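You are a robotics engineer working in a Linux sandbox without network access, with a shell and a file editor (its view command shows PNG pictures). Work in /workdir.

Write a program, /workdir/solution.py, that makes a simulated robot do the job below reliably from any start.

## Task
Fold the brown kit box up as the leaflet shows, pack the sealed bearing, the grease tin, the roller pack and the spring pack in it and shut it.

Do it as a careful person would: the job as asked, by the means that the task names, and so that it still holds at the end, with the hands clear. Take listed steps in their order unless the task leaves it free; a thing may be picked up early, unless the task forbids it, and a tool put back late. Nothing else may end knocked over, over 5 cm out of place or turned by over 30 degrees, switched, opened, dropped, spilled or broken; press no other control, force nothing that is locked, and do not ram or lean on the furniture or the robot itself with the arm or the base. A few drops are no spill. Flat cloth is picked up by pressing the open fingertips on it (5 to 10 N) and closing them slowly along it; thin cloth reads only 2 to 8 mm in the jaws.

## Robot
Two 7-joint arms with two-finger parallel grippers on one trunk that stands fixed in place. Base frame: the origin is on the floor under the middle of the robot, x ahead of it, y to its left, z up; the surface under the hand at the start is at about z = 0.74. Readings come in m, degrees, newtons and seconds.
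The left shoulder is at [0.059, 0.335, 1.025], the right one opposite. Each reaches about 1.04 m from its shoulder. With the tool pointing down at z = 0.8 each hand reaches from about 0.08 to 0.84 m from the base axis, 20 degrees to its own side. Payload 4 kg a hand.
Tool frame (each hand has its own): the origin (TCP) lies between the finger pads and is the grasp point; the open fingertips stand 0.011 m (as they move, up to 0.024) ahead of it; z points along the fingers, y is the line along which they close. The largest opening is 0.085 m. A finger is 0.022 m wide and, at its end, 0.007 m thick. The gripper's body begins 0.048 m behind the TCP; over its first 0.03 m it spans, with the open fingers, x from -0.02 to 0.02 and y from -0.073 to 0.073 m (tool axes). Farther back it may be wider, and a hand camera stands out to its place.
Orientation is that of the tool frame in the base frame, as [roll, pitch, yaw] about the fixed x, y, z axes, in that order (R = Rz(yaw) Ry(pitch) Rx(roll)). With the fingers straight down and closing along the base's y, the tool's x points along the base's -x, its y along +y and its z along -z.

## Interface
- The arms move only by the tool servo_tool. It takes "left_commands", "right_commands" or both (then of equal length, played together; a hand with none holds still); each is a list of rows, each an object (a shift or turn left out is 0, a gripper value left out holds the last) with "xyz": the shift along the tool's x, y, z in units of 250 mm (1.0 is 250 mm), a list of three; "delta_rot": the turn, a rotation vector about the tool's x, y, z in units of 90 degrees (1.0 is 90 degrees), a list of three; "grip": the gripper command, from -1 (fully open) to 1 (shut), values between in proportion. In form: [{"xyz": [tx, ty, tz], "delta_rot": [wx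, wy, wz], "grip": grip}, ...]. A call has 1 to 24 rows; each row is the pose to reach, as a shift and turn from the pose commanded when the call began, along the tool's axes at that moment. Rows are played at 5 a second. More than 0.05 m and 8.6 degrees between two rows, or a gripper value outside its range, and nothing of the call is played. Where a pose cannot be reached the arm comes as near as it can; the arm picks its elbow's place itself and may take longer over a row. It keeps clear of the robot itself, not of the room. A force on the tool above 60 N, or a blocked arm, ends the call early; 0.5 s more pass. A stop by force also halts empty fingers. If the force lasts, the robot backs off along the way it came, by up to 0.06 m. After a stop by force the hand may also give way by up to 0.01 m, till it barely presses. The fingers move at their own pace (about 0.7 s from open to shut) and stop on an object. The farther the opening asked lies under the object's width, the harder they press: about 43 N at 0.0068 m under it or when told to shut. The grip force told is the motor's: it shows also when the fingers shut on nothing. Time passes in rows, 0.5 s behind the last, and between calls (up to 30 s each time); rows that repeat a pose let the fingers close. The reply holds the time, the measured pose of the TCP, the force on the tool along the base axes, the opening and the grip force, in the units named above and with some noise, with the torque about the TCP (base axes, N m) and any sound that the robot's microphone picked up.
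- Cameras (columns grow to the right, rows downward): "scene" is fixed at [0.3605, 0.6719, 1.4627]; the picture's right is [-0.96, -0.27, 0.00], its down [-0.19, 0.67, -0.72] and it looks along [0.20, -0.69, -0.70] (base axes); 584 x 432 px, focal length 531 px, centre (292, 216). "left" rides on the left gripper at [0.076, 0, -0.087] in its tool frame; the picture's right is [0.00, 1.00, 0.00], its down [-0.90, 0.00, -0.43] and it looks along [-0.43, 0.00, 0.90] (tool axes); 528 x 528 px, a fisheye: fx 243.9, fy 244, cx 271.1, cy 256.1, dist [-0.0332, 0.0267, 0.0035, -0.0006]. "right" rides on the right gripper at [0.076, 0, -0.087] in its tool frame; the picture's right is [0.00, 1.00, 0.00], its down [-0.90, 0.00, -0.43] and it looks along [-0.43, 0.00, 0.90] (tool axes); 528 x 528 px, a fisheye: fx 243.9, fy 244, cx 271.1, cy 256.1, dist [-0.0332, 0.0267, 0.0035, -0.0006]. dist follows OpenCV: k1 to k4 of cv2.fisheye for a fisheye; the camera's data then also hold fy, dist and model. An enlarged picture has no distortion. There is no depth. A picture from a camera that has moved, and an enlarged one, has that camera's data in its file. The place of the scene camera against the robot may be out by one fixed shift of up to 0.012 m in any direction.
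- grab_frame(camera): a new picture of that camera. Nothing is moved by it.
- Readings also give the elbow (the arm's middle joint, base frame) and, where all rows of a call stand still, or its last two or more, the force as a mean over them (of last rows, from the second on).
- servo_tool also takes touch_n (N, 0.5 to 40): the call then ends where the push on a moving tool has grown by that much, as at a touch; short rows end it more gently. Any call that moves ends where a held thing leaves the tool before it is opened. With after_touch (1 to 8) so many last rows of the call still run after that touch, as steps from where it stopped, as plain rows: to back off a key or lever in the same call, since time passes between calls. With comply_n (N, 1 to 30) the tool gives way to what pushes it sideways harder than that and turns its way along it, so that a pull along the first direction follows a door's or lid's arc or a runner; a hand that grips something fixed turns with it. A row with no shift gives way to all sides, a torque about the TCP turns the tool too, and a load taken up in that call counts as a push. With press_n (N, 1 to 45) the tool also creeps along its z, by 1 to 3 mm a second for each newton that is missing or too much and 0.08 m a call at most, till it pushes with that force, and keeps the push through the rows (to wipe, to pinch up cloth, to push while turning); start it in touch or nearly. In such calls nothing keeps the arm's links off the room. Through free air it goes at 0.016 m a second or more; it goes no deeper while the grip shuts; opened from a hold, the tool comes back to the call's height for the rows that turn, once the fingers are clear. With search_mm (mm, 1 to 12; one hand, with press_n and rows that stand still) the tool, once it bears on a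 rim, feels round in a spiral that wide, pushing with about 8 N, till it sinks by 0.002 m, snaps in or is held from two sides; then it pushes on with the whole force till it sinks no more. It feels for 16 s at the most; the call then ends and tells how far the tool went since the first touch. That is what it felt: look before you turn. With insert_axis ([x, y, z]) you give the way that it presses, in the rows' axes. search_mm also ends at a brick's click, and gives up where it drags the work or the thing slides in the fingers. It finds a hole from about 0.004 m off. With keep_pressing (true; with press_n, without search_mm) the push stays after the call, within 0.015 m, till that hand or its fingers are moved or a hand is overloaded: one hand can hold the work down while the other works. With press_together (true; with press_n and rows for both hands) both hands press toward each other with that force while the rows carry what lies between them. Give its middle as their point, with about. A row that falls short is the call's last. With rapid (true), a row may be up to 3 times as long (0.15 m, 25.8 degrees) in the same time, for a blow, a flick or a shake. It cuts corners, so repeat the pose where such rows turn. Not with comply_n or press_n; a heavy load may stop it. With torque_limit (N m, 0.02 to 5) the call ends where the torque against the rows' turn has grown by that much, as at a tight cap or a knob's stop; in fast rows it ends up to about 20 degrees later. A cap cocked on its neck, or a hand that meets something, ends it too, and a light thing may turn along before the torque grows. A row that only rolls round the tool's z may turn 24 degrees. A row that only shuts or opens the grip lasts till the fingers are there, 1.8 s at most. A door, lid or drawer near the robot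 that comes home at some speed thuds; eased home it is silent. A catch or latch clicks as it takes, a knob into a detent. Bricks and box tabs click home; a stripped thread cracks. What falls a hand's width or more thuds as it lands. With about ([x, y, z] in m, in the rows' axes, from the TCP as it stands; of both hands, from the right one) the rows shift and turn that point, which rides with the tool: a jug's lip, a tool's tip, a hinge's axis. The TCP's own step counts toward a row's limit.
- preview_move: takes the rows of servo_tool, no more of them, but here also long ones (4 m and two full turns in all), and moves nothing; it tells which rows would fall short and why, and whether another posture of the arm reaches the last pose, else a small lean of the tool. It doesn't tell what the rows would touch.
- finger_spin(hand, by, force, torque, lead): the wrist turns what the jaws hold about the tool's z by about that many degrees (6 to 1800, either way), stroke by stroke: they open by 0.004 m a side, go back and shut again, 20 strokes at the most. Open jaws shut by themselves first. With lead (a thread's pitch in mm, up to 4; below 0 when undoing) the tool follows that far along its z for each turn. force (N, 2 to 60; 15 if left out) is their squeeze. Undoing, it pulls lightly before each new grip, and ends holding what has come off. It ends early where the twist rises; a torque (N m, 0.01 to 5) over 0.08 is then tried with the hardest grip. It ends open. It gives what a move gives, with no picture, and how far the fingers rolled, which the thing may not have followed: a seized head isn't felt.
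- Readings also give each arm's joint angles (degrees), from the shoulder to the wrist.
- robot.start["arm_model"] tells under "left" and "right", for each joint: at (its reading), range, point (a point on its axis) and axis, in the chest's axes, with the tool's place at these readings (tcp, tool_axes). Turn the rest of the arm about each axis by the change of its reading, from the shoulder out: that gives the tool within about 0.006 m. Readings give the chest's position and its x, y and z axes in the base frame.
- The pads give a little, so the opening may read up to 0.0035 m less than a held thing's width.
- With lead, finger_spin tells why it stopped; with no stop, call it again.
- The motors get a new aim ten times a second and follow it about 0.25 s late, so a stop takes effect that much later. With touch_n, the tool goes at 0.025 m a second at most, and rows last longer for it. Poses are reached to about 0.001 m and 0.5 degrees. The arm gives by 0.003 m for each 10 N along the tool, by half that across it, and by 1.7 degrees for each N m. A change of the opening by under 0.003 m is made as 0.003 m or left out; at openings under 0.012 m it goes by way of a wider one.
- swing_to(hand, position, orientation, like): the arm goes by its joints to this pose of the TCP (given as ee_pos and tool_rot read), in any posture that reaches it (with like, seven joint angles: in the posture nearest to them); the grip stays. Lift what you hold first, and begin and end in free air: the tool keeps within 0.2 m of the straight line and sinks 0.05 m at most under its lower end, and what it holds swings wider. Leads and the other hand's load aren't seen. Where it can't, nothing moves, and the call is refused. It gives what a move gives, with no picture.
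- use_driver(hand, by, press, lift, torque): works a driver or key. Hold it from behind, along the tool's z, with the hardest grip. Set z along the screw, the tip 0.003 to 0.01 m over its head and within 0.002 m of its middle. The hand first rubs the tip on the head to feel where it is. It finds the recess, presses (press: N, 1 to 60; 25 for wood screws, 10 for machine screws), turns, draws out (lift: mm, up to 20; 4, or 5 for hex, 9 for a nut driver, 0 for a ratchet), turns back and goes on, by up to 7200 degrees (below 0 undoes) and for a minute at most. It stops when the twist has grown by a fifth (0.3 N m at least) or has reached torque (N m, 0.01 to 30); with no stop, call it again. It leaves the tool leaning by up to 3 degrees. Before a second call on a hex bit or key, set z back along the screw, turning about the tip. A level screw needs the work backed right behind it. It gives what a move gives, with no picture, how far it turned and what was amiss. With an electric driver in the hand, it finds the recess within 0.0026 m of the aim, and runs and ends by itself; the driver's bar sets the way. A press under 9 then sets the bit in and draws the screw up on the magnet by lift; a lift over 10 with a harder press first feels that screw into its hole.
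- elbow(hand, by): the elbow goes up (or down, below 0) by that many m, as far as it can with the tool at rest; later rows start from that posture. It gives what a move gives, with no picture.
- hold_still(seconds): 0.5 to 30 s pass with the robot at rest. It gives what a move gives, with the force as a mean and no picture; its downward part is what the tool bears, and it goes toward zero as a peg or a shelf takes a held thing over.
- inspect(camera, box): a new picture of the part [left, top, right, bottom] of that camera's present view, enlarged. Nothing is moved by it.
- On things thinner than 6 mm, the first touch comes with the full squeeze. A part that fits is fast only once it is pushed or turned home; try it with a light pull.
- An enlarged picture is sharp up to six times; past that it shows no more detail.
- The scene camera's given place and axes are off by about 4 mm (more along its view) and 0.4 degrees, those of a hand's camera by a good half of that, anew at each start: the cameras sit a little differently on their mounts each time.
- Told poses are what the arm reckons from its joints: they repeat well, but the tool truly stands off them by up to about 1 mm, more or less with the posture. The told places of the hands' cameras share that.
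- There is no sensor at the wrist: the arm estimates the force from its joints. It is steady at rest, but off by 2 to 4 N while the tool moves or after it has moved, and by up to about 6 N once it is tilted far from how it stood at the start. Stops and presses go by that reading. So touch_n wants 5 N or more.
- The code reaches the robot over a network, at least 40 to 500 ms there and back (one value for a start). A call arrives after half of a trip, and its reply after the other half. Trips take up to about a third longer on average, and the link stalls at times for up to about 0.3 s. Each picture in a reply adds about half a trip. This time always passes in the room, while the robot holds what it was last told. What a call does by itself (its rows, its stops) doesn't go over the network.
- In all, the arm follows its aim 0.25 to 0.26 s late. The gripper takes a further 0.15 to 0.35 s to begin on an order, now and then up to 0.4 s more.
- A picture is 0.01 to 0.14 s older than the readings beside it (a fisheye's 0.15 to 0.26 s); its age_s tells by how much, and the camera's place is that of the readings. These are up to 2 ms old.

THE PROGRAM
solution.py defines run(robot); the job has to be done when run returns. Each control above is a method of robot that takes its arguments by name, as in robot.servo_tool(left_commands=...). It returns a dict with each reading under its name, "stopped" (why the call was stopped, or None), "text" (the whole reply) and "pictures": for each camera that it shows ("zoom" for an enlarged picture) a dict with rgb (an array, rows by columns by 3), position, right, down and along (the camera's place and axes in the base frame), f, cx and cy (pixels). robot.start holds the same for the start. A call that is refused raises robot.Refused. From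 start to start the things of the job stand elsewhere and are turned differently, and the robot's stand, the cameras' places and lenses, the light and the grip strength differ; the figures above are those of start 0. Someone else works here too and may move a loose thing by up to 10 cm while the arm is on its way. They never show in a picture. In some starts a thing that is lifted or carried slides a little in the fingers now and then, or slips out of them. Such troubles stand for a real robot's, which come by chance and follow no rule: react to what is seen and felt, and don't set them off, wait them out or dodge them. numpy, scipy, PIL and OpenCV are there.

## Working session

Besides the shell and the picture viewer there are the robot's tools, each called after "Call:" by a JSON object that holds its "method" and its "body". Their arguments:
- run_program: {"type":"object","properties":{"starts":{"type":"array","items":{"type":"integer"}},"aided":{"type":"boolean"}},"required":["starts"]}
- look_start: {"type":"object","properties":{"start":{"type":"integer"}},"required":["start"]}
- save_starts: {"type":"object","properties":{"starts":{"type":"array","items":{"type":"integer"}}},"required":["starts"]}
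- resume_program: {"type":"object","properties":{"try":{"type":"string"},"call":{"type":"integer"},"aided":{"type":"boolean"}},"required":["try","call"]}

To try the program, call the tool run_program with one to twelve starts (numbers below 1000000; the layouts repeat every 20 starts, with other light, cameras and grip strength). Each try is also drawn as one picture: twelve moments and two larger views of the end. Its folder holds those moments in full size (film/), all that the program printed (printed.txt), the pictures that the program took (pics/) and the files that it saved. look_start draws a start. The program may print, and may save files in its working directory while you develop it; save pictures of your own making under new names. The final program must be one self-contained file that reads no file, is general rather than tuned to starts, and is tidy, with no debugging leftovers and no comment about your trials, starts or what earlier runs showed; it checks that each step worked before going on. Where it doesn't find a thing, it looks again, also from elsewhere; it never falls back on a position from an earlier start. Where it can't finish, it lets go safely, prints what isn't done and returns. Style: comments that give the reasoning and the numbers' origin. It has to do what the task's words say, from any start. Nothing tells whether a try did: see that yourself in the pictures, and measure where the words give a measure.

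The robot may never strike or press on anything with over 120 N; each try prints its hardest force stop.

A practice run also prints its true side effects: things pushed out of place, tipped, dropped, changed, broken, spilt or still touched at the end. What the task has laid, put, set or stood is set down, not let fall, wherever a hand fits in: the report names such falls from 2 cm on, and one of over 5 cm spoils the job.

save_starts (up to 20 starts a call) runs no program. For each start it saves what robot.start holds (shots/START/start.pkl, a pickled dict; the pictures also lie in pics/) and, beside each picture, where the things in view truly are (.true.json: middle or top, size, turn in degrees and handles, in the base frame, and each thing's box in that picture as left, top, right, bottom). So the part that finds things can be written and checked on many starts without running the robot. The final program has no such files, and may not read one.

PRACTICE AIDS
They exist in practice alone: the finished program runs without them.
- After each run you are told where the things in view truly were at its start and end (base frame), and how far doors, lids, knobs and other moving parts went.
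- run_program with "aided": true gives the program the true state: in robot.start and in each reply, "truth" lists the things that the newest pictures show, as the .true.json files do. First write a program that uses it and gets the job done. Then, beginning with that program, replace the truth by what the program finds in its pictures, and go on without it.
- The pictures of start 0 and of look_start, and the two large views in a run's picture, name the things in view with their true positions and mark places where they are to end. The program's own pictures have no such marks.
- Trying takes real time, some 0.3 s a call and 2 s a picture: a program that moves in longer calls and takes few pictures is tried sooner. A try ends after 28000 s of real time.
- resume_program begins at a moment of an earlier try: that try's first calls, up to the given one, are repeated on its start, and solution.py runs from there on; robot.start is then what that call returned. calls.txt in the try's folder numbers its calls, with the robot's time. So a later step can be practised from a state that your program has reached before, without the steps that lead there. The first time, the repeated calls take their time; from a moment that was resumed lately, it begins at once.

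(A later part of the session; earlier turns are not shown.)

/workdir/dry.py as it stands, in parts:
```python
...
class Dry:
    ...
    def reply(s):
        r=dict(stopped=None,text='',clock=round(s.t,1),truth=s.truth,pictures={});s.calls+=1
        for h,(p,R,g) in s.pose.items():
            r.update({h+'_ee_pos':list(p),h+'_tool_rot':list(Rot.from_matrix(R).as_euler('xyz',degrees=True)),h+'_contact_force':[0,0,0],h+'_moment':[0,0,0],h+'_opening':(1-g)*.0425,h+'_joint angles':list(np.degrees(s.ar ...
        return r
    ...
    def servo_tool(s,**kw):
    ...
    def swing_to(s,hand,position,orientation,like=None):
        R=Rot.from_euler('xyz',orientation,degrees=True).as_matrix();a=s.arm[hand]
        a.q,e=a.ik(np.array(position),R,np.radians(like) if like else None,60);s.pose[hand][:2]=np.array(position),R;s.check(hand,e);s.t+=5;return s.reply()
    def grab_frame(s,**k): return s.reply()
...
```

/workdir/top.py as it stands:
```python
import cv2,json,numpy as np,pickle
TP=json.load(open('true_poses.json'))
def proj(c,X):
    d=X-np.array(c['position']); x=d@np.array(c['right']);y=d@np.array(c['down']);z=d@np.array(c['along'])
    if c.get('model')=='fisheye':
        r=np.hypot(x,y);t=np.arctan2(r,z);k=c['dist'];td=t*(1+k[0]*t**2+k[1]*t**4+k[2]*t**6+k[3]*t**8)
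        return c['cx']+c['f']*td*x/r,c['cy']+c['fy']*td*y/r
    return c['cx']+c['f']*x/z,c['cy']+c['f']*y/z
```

View /workdir/pics/a.png

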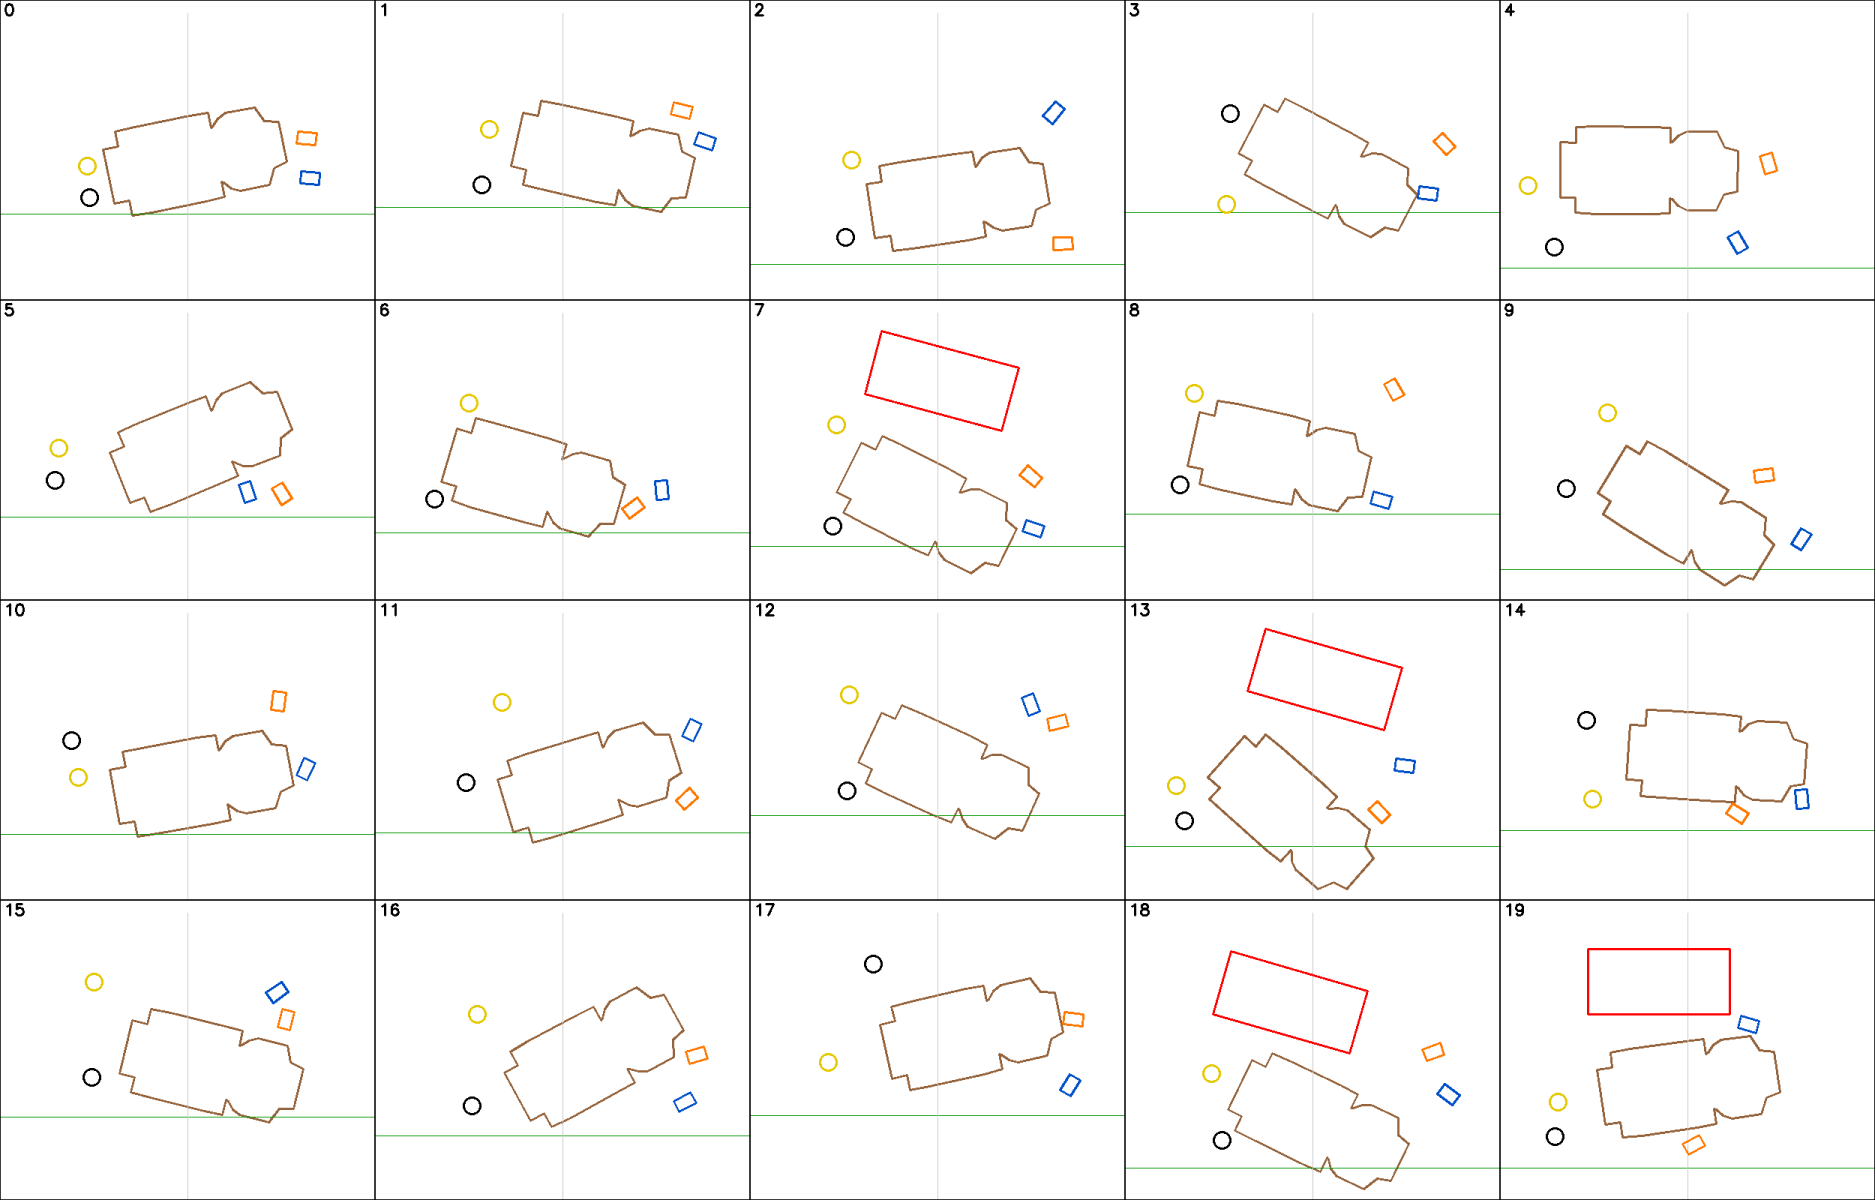

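```bash
cd /workdir && cat > topv.py <<'EOF'
import cv2,json,sys,numpy as np
from top import proj
rows=[]
for i in map(int,sys.argv[1:]):
    ims=[]
    for n in('left','right','scene'):
        c=json.load(open(f'shots/{i}/pics/000_{n}.json')); im=cv2.imread(f'shots/{i}/pics/000_{n}.png')
        Y,X=np.meshgrid(np.arange(.7,-.7,-.0025),np.arange(1.1,.15,-.0025))
        x,y=proj(c,np.stack([X,Y,X*0+.74],-1)); o=cv2.remap(im,x.astype('f4'),y.astype('f4'),cv2.INTER_LINEAR)
        cv2.putText(o,f'{i} {n}',(5,20),0,.6,(0,0,255),2); ims.append(o)
    rows.append(np.hstack(ims))
cv2.imwrite('pics/a.png',np.vstack(rows))
EOF
python3 topv.py 1 3 13 18
```

```text
(no output)
```

View /workdir/pics/a.png

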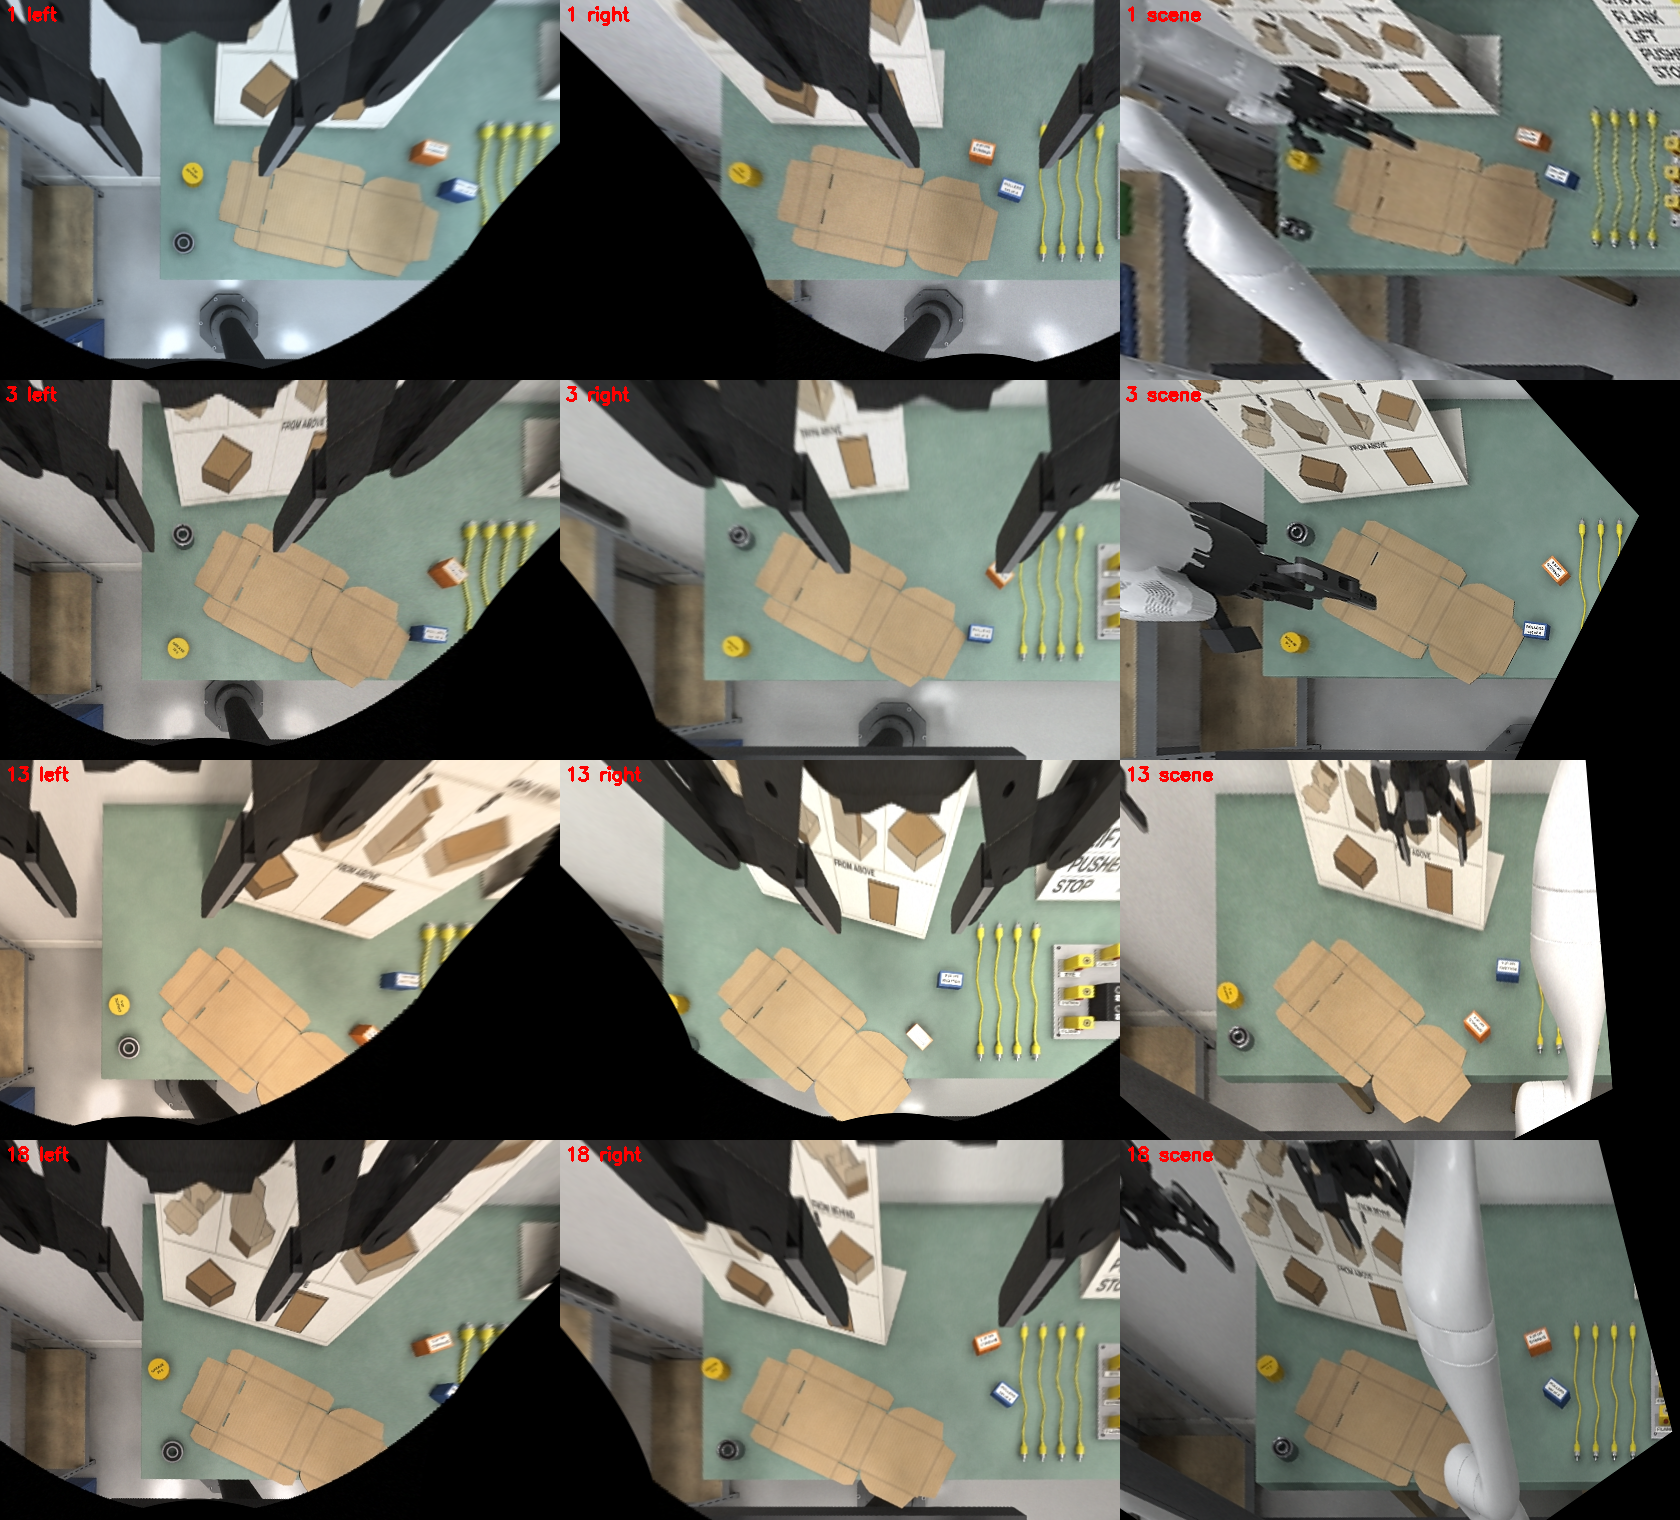

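```bash
cd /workdir && mkdir -p old && cp lib.py tray.py lid.py close_e1.py dry.py old/ && python3 - <<'EOF'
import pickle,numpy as np
for i in range(20):
    S=pickle.load(open(f'shots/{i}/start.pkl','rb'))
    print(i,S['chest position'],S['left_ee_pos'],S['left_tool_rot'],S['right_ee_pos'],S['right_tool_rot'],[round(S['left_joint angles'][6]),round(S['right_joint angles'][6])])
print({k:(v if k!='rgb' else v.shape) for k,v in S['pictures']['left'].items()})
print({k:(v if k!='rgb' else v.shape) for k,v in S['pictures']['scene'].items()})
print(S['arm_model']['left']); print(S.keys())
EOF
cat runs/044_start10/printed.txt | tail -3; head -5 runs/044_start10/calls.txt
```

```text
0 [-0.0001, -0.0, 1.0247] [0.5153, 0.1726, 1.0162] [-180.0, 0.0, -179.9] [0.489, -0.2372, 1.0006] [180.0, 0.1, -180.0] [143, 142]
1 [0.0001, 0.0001, 1.0249] [0.5091, 0.191, 0.9879] [-180.0, -0.1, -179.9] [0.5239, -0.3441, 0.987] [-180.0, 0.0, 180.0] [148, 151]
2 [-0.0, -0.0001, 1.0249] [0.5211, 0.1554, 1.0327] [180.0, 0.0, -179.9] [0.4877, -0.2397, 1.0587] [-180.0, 0.1, -180.0] [146, 142]
3 [0.0, 0.0001, 1.0248] [0.5146, 0.1748, 0.9867] [-180.0, 0.0, 180.0] [0.4124, -0.2048, 1.0762] [180.0, -0.1, 179.8] [141, 138]
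4 [-0.0, 0.0, 1.0248] [0.4616, 0.4229, 1.0343] [-179.9, -0.1, -179.9] [0.376, -0.0074, 1.047] [180.0, 0.0, -179.9] [-157, 134]
5 [-0.0001, -0.0, 1.025] [0.4536, 0.2996, 1.0437] [-180.0, 0.1, -179.9] [0.4265, -0.1722, 1.0706] [179.9, 0.1, -180.0] [149, 144]
6 [0.0001, 0.0, 1.0247] [0.5174, 0.3325, 1.0641] [179.9, 0.0, -179.9] [0.5184, -0.1628, 1.0125] [-180.0, 0.0, -180.0] [-156, 144]
7 [-0.0, 0.0001, 1.0246] [0.5559, 0.3429, 1.0029] [-179.9, 0.1, 180.0] [0.5319, -0.113, 0.9993] [-180.0, 0.0, 180.0] [-161, 142]
8 [0.0001, 0.0002, 1.0248] [0.4984, 0.3808, 0.9981] [179.9, 0.1, 180.0] [0.5191, -0.1599, 1.0362] [180.0, 0.0, 180.0] [-148, 144]
9 [-0.0001, 0.0, 1.0248] [0.5087, 0.1906, 0.9955] [-180.0, 0.0, 180.0] [0.444, -0.1185, 1.0396] [-180.0, -0.1, 179.9] [143, 139]
10 [-0.0002, 0.0001, 1.0247] [0.496, 0.222, 1.0055] [-180.0, 0.0, -180.0] [0.442, -0.1271, 1.051] [180.0, 0.0, 180.0] [145, 139]
11 [-0.0001, 0.0001, 1.025] [0.5263, 0.1379, 0.998] [-179.9, 0.1, -180.0] [0.498, -0.218, 1.0409] [179.9, 0.1, -180.0] [144, 140]
12 [0.0001, -0.0, 1.0246] [0.4934, 0.2279, 1.0467] [-180.0, 0.1, 180.0] [0.4817, -0.2515, 1.0083] [179.9, 0.0, 180.0] [152, 148]
13 [0.0, 0.0001, 1.0247] [0.536, 0.3602, 1.0123] [-180.0, 0.0, -180.0] [0.5228, -0.1471, 0.9818] [-179.9, 0.0, -180.0] [-155, 144]
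14 [0.0001, 0.0, 1.0248] [0.4906, 0.2344, 1.0241] [-179.9, 0.0, 180.0] [0.5066, -0.1966, 0.9991] [180.0, 0.0, -180.0] [158, 142]
15 [0.0, -0.0001, 1.0248] [0.4813, 0.253, 1.002] [180.0, 0.0, -179.9] [0.4921, -0.2303, 1.0658] [179.9, 0.0, -180.0] [146, 143]
16 [-0.0001, -0.0, 1.0246] [0.5091, 0.1902, 0.983] [-180.0, 0.0, -180.0] [0.4865, -0.2422, 1.0392] [179.9, 0.1, 179.9] [145, 143]
17 [0.0001, 0.0001, 1.025] [0.4469, 0.1113, 1.0705] [180.0, 0.1, -180.0] [0.4916, -0.2319, 1.0221] [180.0, 0.1, -180.0] [143, 141]
18 [-0.0002, 0.0001, 1.0247] [0.5032, 0.2042, 0.9779] [-179.9, 0.0, 180.0] [0.4136, -0.2009, 1.0807] [180.0, 0.0, -180.0] [145, 138]
19 [-0.0, -0.0, 1.0249] [0.5143, 0.3717, 1.0774] [-180.0, 0.0, 180.0] [0.5353, -0.0923, 0.9839] [180.0, 0.2, -179.9] [-156, 139]
{'position': array([0.4389, 0.3714, 1.165 ]), 'right': array([ 6.0e-04,  1.0e+00, -1.9e-03]), 'down': array([9.024e-01, 3.000e-04, 4.307e-01]), 'along': array([ 0.4307, -0.002 , -0.9024]), 'f': 243.9, 'cx': 271.1, 'cy': 256.1, 'fy': 244.0, 'dist': array([-0.0332,  0.0267,  0.0035, -0.0006]), 'model': 'fisheye', 'age_s': 0.183, 'rgb': (528, 528, 3)}
{'position': array([0.1274, 0.7804, 1.3719]), 'right': array([-0.9311, -0.3647,  0.    ]), 'down': array([-0.2224,  0.5678, -0.7926]), 'along': array([ 0.2891, -0.738 , -0.6098]), 'f': 536.8, 'cx': 292.0, 'cy': 216.0, 'age_s': 0.082, 'rgb': (432, 584, 3)}
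{'at': [28.19, 24.99, 53.76, 77.48, -19.95, 87.28, -156.14], 'range': [[-175.0, 175.0], [-126.0, 126.0], [-175.0, 175.0], [2.0, 145.0], [-175.0, 175.0], [-117.0, 117.0], [-175.0, 175.0]], 'point': [[0.06, 0.33, -0.1284], [0.0625, 0.3347, 0.0], [0.1439, 0.2984, 0.1907], [0.2246, 0.2509, 0.3792], [0.4173, 0.3294, 0.3671], [0.5142, 0.372, 0.3621], [0.5143, 0.3719, 0.1947]], 'axis': [[0.0, 0.0, -1.0], [0.4724, 0.8814, 0.0], [0.3724, -0.1996, 0.9064], [-0.365, 0.8664, 0.3408], [0.9137, 0.4036, -0.0473], [-0.404, 0.9147, 0.0], [0.0001, 0.0001, -1.0]], 'slides': [False, False, False, False, False, False, False], 'tcp': [0.5143, 0.3719, 0.0526], 'tool_axes': [[-1.0, 0.0004, -0.0001], [0.0004, 1.0, 0.0001], [0.0001, 0.0001, -1.0]]}
dict_keys(['stopped', 'text', 'clock', 'left_ee_pos', 'left_tool_rot', 'left_contact_force', 'left_moment', 'left_opening', 'left_grip_force', 'left_joint angles', 'left_elbow', 'right_ee_pos', 'right_tool_rot', 'right_contact_force', 'right_moment', 'right_opening', 'right_grip_force', 'right_joint angles', 'right_elbow', 'chest position', 'chest axes', 'pictures', 'arm_model'])
  T  None B=90 Lw=88 lid=92 flap=88 Rw=88
60 [2.0, 1.6, -2.5] [1.1, 0.4, -1.8] 0.0
  T  None B=90 Lw=88 lid=92 flap=88 Rw=88
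1 0.1 s grab_frame
2 0.3 s grab_frame
3 14.7 s swing_to
4 23.1 s swing_to
5 23.2 s grab_frame
```

```bash
cd /workdir && cat > p1_core.py <<'EOF'
"""Fold the kit box as its leaflet shows, pack the four parts and shut it.

Lengths are in mm and angles in degrees.  "World" is the base frame with z counted
from the bench top.  The box frame stands on the bench under the middle of the box's
floor: v runs from the lid to the front wall, u across the box, away from the robot.
"""
from collections import namedtuple

import cv2
import numpy as np
from scipy.optimize import least_squares
from scipy.spatial.transform import Rotation

BENCH = np.array([0.0, 0.0, 740.0])     # the bench top in the base frame
HANDS = ("left", "right")
OPEN, SHUT = 85.0, 0.0                  # openings of the jaws


class Trouble(Exception):
    """A step cannot be finished; the text says what is left undone."""


def sin(a):
    return np.sin(np.radians(a))


def cos(a):
    return np.cos(np.radians(a))


def turn(axis, a):
    """Rotation matrix of a degrees about a unit axis."""
    x, y, z = axis
    k = np.array([[0, -z, y], [z, 0, -x], [-y, x, 0]], float)
    return np.eye(3) + sin(a) * k + (1 - cos(a)) * k @ k


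X, Y, Z = np.eye(3)


def wrap(a, period=360.0):
    return (a + period / 2) % period - period / 2


# ------------------------------------------------------------------ moving the hands

Pose = namedtuple("Pose", "p R w")      # TCP, tool axes, opening


def down(azimuth=0.0, lean_u=0.0, lean_v=0.0):
    """Tool axes with the fingers down, the camera toward azimuth (0: +u, 90: +v) and
    the wrist leaning toward +u and +v.  The jaws close across the azimuth."""
    return turn(Y, lean_u) @ turn(X, -lean_v) @ turn(Z, azimuth) @ np.diag([1.0, -1.0, -1.0])


def tip_ahead(w):
    """How far the fingertips stand ahead of the TCP at opening w: they ride on 57 mm
    links, from 11 mm when open to 24 mm when shut."""
    def link(opening):
        return np.sqrt(57.15 ** 2 - (opening / 2 - 5.3) ** 2)
    return 11 + 0.95 * (link(w) - link(OPEN))


class Frame(namedtuple("Frame", "x y yaw")):
    """A frame that lies on the bench."""

    @property
    def R(self):
        return turn(Z, self.yaw)

    def world(self, points):
        return np.asarray(points, float) @ self.R.T + (self.x, self.y, 0)

    def local(self, points):
        return (np.asarray(points, float) - (self.x, self.y, 0)) @ self.R

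    def tip(self, point, axes, w=SHUT, finger=0):
        """The pose that puts a fingertip at point: the end of the pad on the tool's +y or
        -y side (finger 1 or -1), or the middle between the two (0)."""
        R = self.R @ axes
        return Pose(self.world(point) - R @ (0, finger * w / 2, tip_ahead(w)), R, w)


WORLD = Frame(0.0, 0.0, 0.0)


class Arms:
    """Plays paths of absolute poses.  The robot's rows count from the pose last
    commanded, so that pose is kept here; what the reading lacks of it tells the load."""

    def __init__(self, robot):
        self.robot = robot
        self.reply = robot.start
        self.aim = {hand: self.measured(hand) for hand in HANDS}
        self.heard = ""

    def measured(self, hand):
        r = self.reply
        return Pose(np.array(r[hand + "_ee_pos"]) * 1000 - BENCH,
                    Rotation.from_euler("xyz", r[hand + "_tool_rot"], degrees=True).as_matrix(),
                    min(r[hand + "_opening"] * 1000, OPEN))

    def force(self, hand):
        return np.array(self.reply[hand + "_contact_force"])

    def lag(self, hand):
        """How far something keeps the tool from its aim (about 2 N for each mm)."""
        return self.measured(hand).p - self.aim[hand].p

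    def opened(self, hand, w):
        return self.aim[hand]._replace(w=w)

    def shifted(self, hand, by):
        return self.aim[hand]._replace(p=self.aim[hand].p + by)

    def raised(self, hand, z):
        """The present aim, with the TCP at height z if it is lower than that."""
        return self.shifted(hand, Z * max(0.0, z - self.aim[hand].p[2]))

    def swing(self, hand, pose, like):
        self.reply = self.robot.swing_to(
            hand=hand, position=((pose.p + BENCH) / 1000).tolist(), like=like,
            orientation=Rotation.from_matrix(pose.R).as_euler("xyz", degrees=True).tolist())
        self.aim[hand] = pose._replace(w=self.aim[hand].w)

    def rows_between(self, paths, step, step_turn):
        """Cuts the paths into rows of at most step mm and step_turn degrees; the hands
        reach their n-th waypoints together."""
        rows = {hand: [self.aim[hand]] for hand in paths}
        for i in range(max(map(len, paths.values()))):
            legs = {}
            for hand, path in paths.items():
                a, b = rows[hand][-1], path[min(i, len(path) - 1)]
                legs[hand] = a, b, Rotation.from_matrix(a.R.T @ b.R).as_rotvec(degrees=True)
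            n = max(max(np.linalg.norm(b.p - a.p) / step, np.linalg.norm(r) / step_turn, 1)
                    for a, b, r in legs.values())
            n = int(np.ceil(n - 1e-6))
            for hand, (a, b, r) in legs.items():
                rows[hand] += [Pose(a.p + (b.p - a.p) * f,
                                    a.R @ Rotation.from_rotvec(r * f, degrees=True).as_matrix(),
                                    a.w + (b.w - a.w) * f) for f in np.arange(1, n + 1) / n]
        return {hand: poses[1:] for hand, poses in rows.items()}

    def row(self, hand, pose):
        aim = self.aim[hand]
        row = {"xyz": (aim.R.T @ (pose.p - aim.p) / 250).tolist(),
               "delta_rot": (Rotation.from_matrix(aim.R.T @ pose.R).as_rotvec(degrees=True) / 90).tolist()}
        if abs(pose.w - aim.w) > 1e-6 or "grip" in self.previous.get(hand, ()):
            row["grip"] = float(np.clip(1 - 2 * pose.w / OPEN, -1, 1))
        self.previous[hand] = row
        return row

    def move(self, step=35.0, step_turn=7.0, settle=0, carrying=False, **paths):
        """Moves the hands through their waypoints, e.g. move(left=[a, b], right=[c]), and
        stands for settle more rows.  False if, while carrying, the load has left the jaws."""
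        rows = {hand: poses + poses[-1:] * settle
                for hand, poses in self.rows_between(paths, step, step_turn).items()}
        while any(rows.values()):
            # 22 rows of 7 degrees keep a call's turn under the half turn that a row can name.
            part = {hand: poses[:22] for hand, poses in rows.items()}
            self.previous = {}
            self.reply = self.robot.servo_tool(
                **{hand + "_commands": [self.row(hand, pose) for pose in poses] for hand, poses in part.items()})
            self.heard += "".join(line for line in self.reply["text"].split("\n") if line.startswith("heard"))
            if self.reply["stopped"]:
                for hand in part:
                    self.aim[hand] = self.measured(hand)._replace(w=part[hand][-1].w)
                raise Trouble("a move was stopped: " + self.reply["stopped"])
            for hand in part:
                self.aim[hand], rows[hand] = part[hand][-1], rows[hand][22:]
        return True
EOF
cat > t_survey.py <<'EOF'
import pickle
def run(robot):
    a=Arms(robot); D=[]
    def grab(c,tag,box=None):
        r=robot.grab_frame(camera=c) if box is None else robot.inspect(camera=c,box=box)
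        D.append(dict(tag=tag,cam=c,pic=r['pictures'][c if box is None else 'zoom'],truth=r.get('truth'),pose={h:(r[h+'_ee_pos'],r[h+'_tool_rot'],r[h+'_opening']) for h in HANDS}))
    r=robot.start
    for c in ('left','right','scene'):
        D.append(dict(tag='start',cam=c,pic=r['pictures'][c],truth=r.get('truth'),pose={h:(r[h+'_ee_pos'],r[h+'_tool_rot'],r[h+'_opening']) for h in HANDS}))
    a.swing('right',Pose(np.array([380.,-200,300]),down(0,-25),OPEN),[15,10,0,115,0,35,15])
    a.swing('left',Pose(np.array([380.,200,300]),down(0,-25),OPEN),[15,10,0,115,0,35,15])
    print(a.reply['clock'],a.reply['left_joint angles'],a.reply['right_joint angles'])
    for c in ('left','right','scene'): grab(c,'survey')
    a.move(left=[Pose(np.array([480.,130,200]),down(90),OPEN)],right=[Pose(np.array([480.,-130,200]),down(-90),OPEN)],settle=1)
    for c in HANDS: grab(c,'az90')
    print(a.reply['clock'],a.reply['left_joint angles'],a.reply['right_joint angles'])
    a.move(left=[Pose(np.array([490.,150,180]),down(0),OPEN)],right=[Pose(np.array([490.,-120,180]),down(0),OPEN)],settle=1)
    for c in HANDS: grab(c,'az0')
    print(a.reply['clock'],a.reply['left_joint angles'],a.reply['right_joint angles'])
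    pickle.dump(D,open('views.pkl','wb'))
EOF
cat p1_core.py t_survey.py > solution.py
```

```text
(no output)
```

Call:
{"method": "run_program", "body": {"starts": [0,1,2,3,4,5,6,7,8,9,10,11], "aided": true}}

```text
start 0: the program crashed; ended at 19 s after 3 calls; force stops 0; side effects: none; picture: runs/045_start0/film.png
truly, at the start (base frame, m): brown kit box middle [0.552, 0.05, 0.741], turned -169.0 degrees; sealed bearing middle [0.453, 0.289, 0.749], turned -17.0 degrees; brown kit box inside top [0.553, 0.048, 0.743], turned -169.0 degrees; grease tin middle [0.546, 0.297, 0.75], turned 57.0 degrees; roller pack middle [0.511, -0.364, 0.751], turned 86.0 degrees; spring pack middle [0.629, -0.353, 0.751], turned -95.0 degrees; brown kit box right lid wing middle [0.502, -0.185, 0.741], turned to 0.0 degrees (shut 90.0, open 0.0); brown kit box wall top middle [0.525, 0.186, 0.741], turned to -0.0 degrees (shut 90.0, open 0.0); brown kit box front wall middle [0.531, 0.159, 0.741], turned to -0.0 degrees (shut 90.0, open 0.0); brown kit box inner wall middle [0.52, 0.213, 0.741], turned to 0.0 degrees (shut 90.0, open 0.0); brown kit box lid flap middle [0.615, -0.263, 0.741], turned to 0.0 degrees (shut 90.0, open 0.0); brown kit box lid middle [0.595, -0.163, 0.741], turned to 0.0 degrees (shut 90.0, open 0.0); brown kit box right front ear middle [0.426, 0.139, 0.741], turned to -0.0 degrees (shut 90.0, open 0.0); brown kit box left front ear middle [0.634, 0.181, 0.741], turned to -0.0 degrees (shut 90.0, open 0.0); brown kit box right back ear middle [0.47, -0.08, 0.741], turned to 0.0 degrees (shut 90.0, open 0.0); brown kit box right side middle [0.448, 0.029, 0.741], turned to 0.0 degrees (shut 90.0, open 0.0)
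truly, at the end (base frame, m): brown kit box middle [0.552, 0.05, 0.741], turned -169.0 degrees; sealed bearing middle [0.453, 0.289, 0.749], turned -17.0 degrees; brown kit box inside top [0.553, 0.048, 0.743], turned -169.0 degrees; grease tin middle [0.546, 0.297, 0.75], turned 57.0 degrees; roller pack middle [0.511, -0.364, 0.751], turned 86.0 degrees; spring pack middle [0.629, -0.353, 0.751], turned -95.0 degrees; brown kit box right front ear middle [0.426, 0.139, 0.741], turned to -0.0 degrees (shut 90.0, open 0.0); brown kit box right lid wing middle [0.502, -0.185, 0.741], turned to 0.0 degrees (shut 90.0, open 0.0); brown kit box inner wall middle [0.52, 0.213, 0.741], turned to 0.0 degrees (shut 90.0, open 0.0); brown kit box wall top middle [0.525, 0.186, 0.741], turned to -0.0 degrees (shut 90.0, open 0.0); brown kit box right back ear middle [0.47, -0.08, 0.741], turned to 0.0 degrees (shut 90.0, open 0.0); brown kit box front wall middle [0.531, 0.159, 0.741], turned to -0.0 degrees (shut 90.0, open 0.0); brown kit box right side middle [0.448, 0.029, 0.741], turned to 0.0 degrees (shut 90.0, open 0.0); brown kit box lid middle [0.595, -0.163, 0.741], turned to 0.0 degrees (shut 90.0, open 0.0); brown kit box back wall middle [0.574, -0.059, 0.741], turned to -0.0 degrees (shut 90.0, open 0.0); brown kit box lid flap middle [0.615, -0.263, 0.741], turned to 0.0 degrees (shut 90.0, open 0.0)
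truly, parts that move: brown kit box right lid wing turns from 90 (shut) to 0 (open) degrees: 0 at the start, 0 to 0 on the way, 0 at the end; brown kit box wall top turns from 90 (shut) to 0 (open) degrees: -0 at the start, -0 to -0 on the way, -0 at the end; brown kit box front wall turns from 90 (shut) to 0 (open) degrees: -0 at the start, -0 to -0 on the way, -0 at the end; brown kit box inner wall turns from 90 (shut) to 0 (open) degrees: 0 at the start, 0 to 0 on the way, 0 at the end; brown kit box lid flap turns from 90 (shut) to 0 (open) degrees: 0 at the start, 0 to 0 on the way, 0 at the end; brown kit box lid turns from 90 (shut) to 0 (open) degrees: 0 at the start, 0 to 0 on the way, 0 at the end; brown kit box right front ear turns from 90 (shut) to 0 (open) degrees: -0 at the start, -0 to -0 on the way, -0 at the end; brown kit box left front ear turns from 90 (shut) to 0 (open) degrees: -0 at the start, -0 to -0 on the way, -0 at the end
18.9 [-18.3, -10.9, -42.9, 119.8, 4.8, 45.5, -28.0] [-18.1, -10.7, -42.8, 119.8, 5.0, 45.5, -28.6]
Traceback (most recent call last):
  File "solution.py", line 184, in run
    for c in ('left','right','scene'): grab(c,'survey')
                                       ~~~~^^^^^^^^^^^^
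  File "solution.py", line 177, in grab
    D.append(dict(tag=tag,cam=c,pic=r['pictures'][c if box is None else 'zoom'],truth=r.get('truth'),pose={h:(r[h+'_ee_pos'],r[h+'_tool_rot'],r[h+'_opening']) for h in HANDS}))
                                                                                                              ~^^^^^^^^^^^^^
KeyError: 'left_ee_pos'

start 1: the program crashed; ended at 20 s after 3 calls; force stops 0; side effects: none; picture: runs/045_start1/film.png
truly, at the start (base frame, m): brown kit box middle [0.585, -0.049, 0.741], turned 168.0 degrees; sealed bearing middle [0.492, 0.238, 0.749], turned 2.0 degrees; brown kit box inside top [0.585, -0.05, 0.743], turned 168.0 degrees; grease tin middle [0.656, 0.216, 0.75], turned 49.0 degrees; roller pack middle [0.62, -0.423, 0.751], turned -109.0 degrees; spring pack middle [0.711, -0.353, 0.751], turned 76.0 degrees; brown kit box lid flap middle [0.516, -0.36, 0.741], turned to 0.0 degrees (shut 90.0, open 0.0); brown kit box lid middle [0.538, -0.261, 0.741], turned to 0.0 degrees (shut 90.0, open 0.0); brown kit box right front ear middle [0.506, 0.084, 0.741], turned to -0.0 degrees (shut 90.0, open 0.0); brown kit box left lid wing middle [0.631, -0.285, 0.741], turned to 0.0 degrees (shut 90.0, open 0.0); brown kit box right lid wing middle [0.444, -0.243, 0.741], turned to 0.0 degrees (shut 90.0, open 0.0); brown kit box inner wall middle [0.621, 0.114, 0.741], turned to 0.0 degrees (shut 90.0, open 0.0); brown kit box wall top middle [0.615, 0.087, 0.741], turned to -0.0 degrees (shut 90.0, open 0.0); yellow plug middle [0.469, -0.502, 0.747], turned -90.0 degrees; brown kit box front wall middle [0.609, 0.06, 0.741], turned to -0.0 degrees (shut 90.0, open 0.0); yellow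 lead middle [0.622, -0.502, 0.743]
truly, at the end (base frame, m): brown kit box middle [0.585, -0.049, 0.741], turned 168.0 degrees; sealed bearing middle [0.492, 0.238, 0.749], turned 2.0 degrees; brown kit box inside top [0.585, -0.05, 0.743], turned 168.0 degrees; grease tin middle [0.656, 0.216, 0.75], turned 49.0 degrees; roller pack middle [0.62, -0.423, 0.751], turned -109.0 degrees; spring pack middle [0.711, -0.353, 0.751], turned 76.0 degrees; brown kit box right lid wing middle [0.444, -0.243, 0.741], turned to 0.0 degrees (shut 90.0, open 0.0); brown kit box right back ear middle [0.458, -0.134, 0.741], turned to 0.0 degrees (shut 90.0, open 0.0); brown kit box lid middle [0.538, -0.261, 0.741], turned to 0.0 degrees (shut 90.0, open 0.0); brown kit box right front ear middle [0.506, 0.084, 0.741], turned to -0.0 degrees (shut 90.0, open 0.0); brown kit box back wall middle [0.561, -0.157, 0.741], turned to -0.0 degrees (shut 90.0, open 0.0); brown kit box right side middle [0.482, -0.026, 0.741], turned to 0.0 degrees (shut 90.0, open 0.0); brown kit box lid flap middle [0.516, -0.36, 0.741], turned to 0.0 degrees (shut 90.0, open 0.0); brown kit box inner wall middle [0.621, 0.114, 0.741], turned to 0.0 degrees (shut 90.0, open 0.0); brown kit box wall top middle [0.615, 0.087, 0.741], turned to -0.0 degrees (shut 90.0, open 0.0); brown kit box left lid wing middle [0.631, -0.285, 0.741], turned to 0.0 degrees (shut 90.0, open 0.0)
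truly, parts that move: brown kit box lid flap turns from 90 (shut) to 0 (open) degrees: 0 at the start, 0 to 0 on the way, 0 at the end; brown kit box lid turns from 90 (shut) to 0 (open) degrees: 0 at the start, 0 to 0 on the way, 0 at the end; brown kit box right front ear turns from 90 (shut) to 0 (open) degrees: -0 at the start, -0 to -0 on the way, -0 at the end; brown kit box left lid wing turns from 90 (shut) to 0 (open) degrees: 0 at the start, 0 to 0 on the way, 0 at the end; brown kit box right lid wing turns from 90 (shut) to 0 (open) degrees: 0 at the start, 0 to 0 on the way, 0 at the end; brown kit box inner wall turns from 90 (shut) to 0 (open) degrees: 0 at the start, 0 to 0 on the way, 0 at the end; brown kit box wall top turns from 90 (shut) to 0 (open) degrees: -0 at the start, -0 to -0 on the way, -0 at the end; brown kit box front wall turns from 90 (shut) to 0 (open) degrees: -0 at the start, -0 to -0 on the way, -0 at the end
19.4 [-19.3, -10.9, -43.5, 119.6, 4.0, 45.7, -27.4] [-19.1, -10.7, -43.7, 119.7, 4.8, 45.6, -28.3]
Traceback (most recent call last):
  File "solution.py", line 184, in run
    for c in ('left','right','scene'): grab(c,'survey')
                                       ~~~~^^^^^^^^^^^^
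  File "solution.py", line 177, in grab
    D.append(dict(tag=tag,cam=c,pic=r['pictures'][c if box is None else 'zoom'],truth=r.get('truth'),pose={h:(r[h+'_ee_pos'],r[h+'_tool_rot'],r[h+'_opening']) for h in HANDS}))
                                                                                                              ~^^^^^^^^^^^^^
KeyError: 'left_ee_pos'

start 2: the program crashed; ended at 19 s after 3 calls; force stops 0; side effects: none; picture: runs/045_start2/film.png
truly, at the start (base frame, m): brown kit box middle [0.442, 0.012, 0.741], turned -171.0 degrees; sealed bearing middle [0.335, 0.273, 0.749], turned 129.0 degrees; brown kit box inside top [0.443, 0.011, 0.743], turned -171.0 degrees; grease tin middle [0.564, 0.254, 0.75], turned -94.0 degrees; roller pack middle [0.705, -0.345, 0.751], turned 140.0 degrees; spring pack middle [0.317, -0.372, 0.751], turned -89.0 degrees; brown kit box left front ear middle [0.529, 0.14, 0.741], turned to -0.0 degrees (shut 90.0, open 0.0); brown kit box wall top middle [0.421, 0.15, 0.741], turned to -0.0 degrees (shut 90.0, open 0.0); brown kit box front wall middle [0.425, 0.122, 0.741], turned to -0.0 degrees (shut 90.0, open 0.0); brown kit box inner wall middle [0.416, 0.177, 0.741], turned to 0.0 degrees (shut 90.0, open 0.0); brown kit box left side middle [0.547, 0.029, 0.741], turned to 0.0 degrees (shut 90.0, open 0.0); brown kit box lid middle [0.476, -0.202, 0.741], turned to 0.0 degrees (shut 90.0, open 0.0); brown kit box lid flap middle [0.492, -0.302, 0.741], turned to 0.0 degrees (shut 90.0, open 0.0); brown kit box left lid wing middle [0.572, -0.19, 0.741], turned to 0.0 degrees (shut 90.0, open 0.0); brown kit box right lid wing middle [0.382, -0.221, 0.741], turned to 0.0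 degrees (shut 90.0, open 0.0); brown kit box back wall middle [0.46, -0.098, 0.741], turned to -0.0 degrees (shut 90.0, open 0.0)
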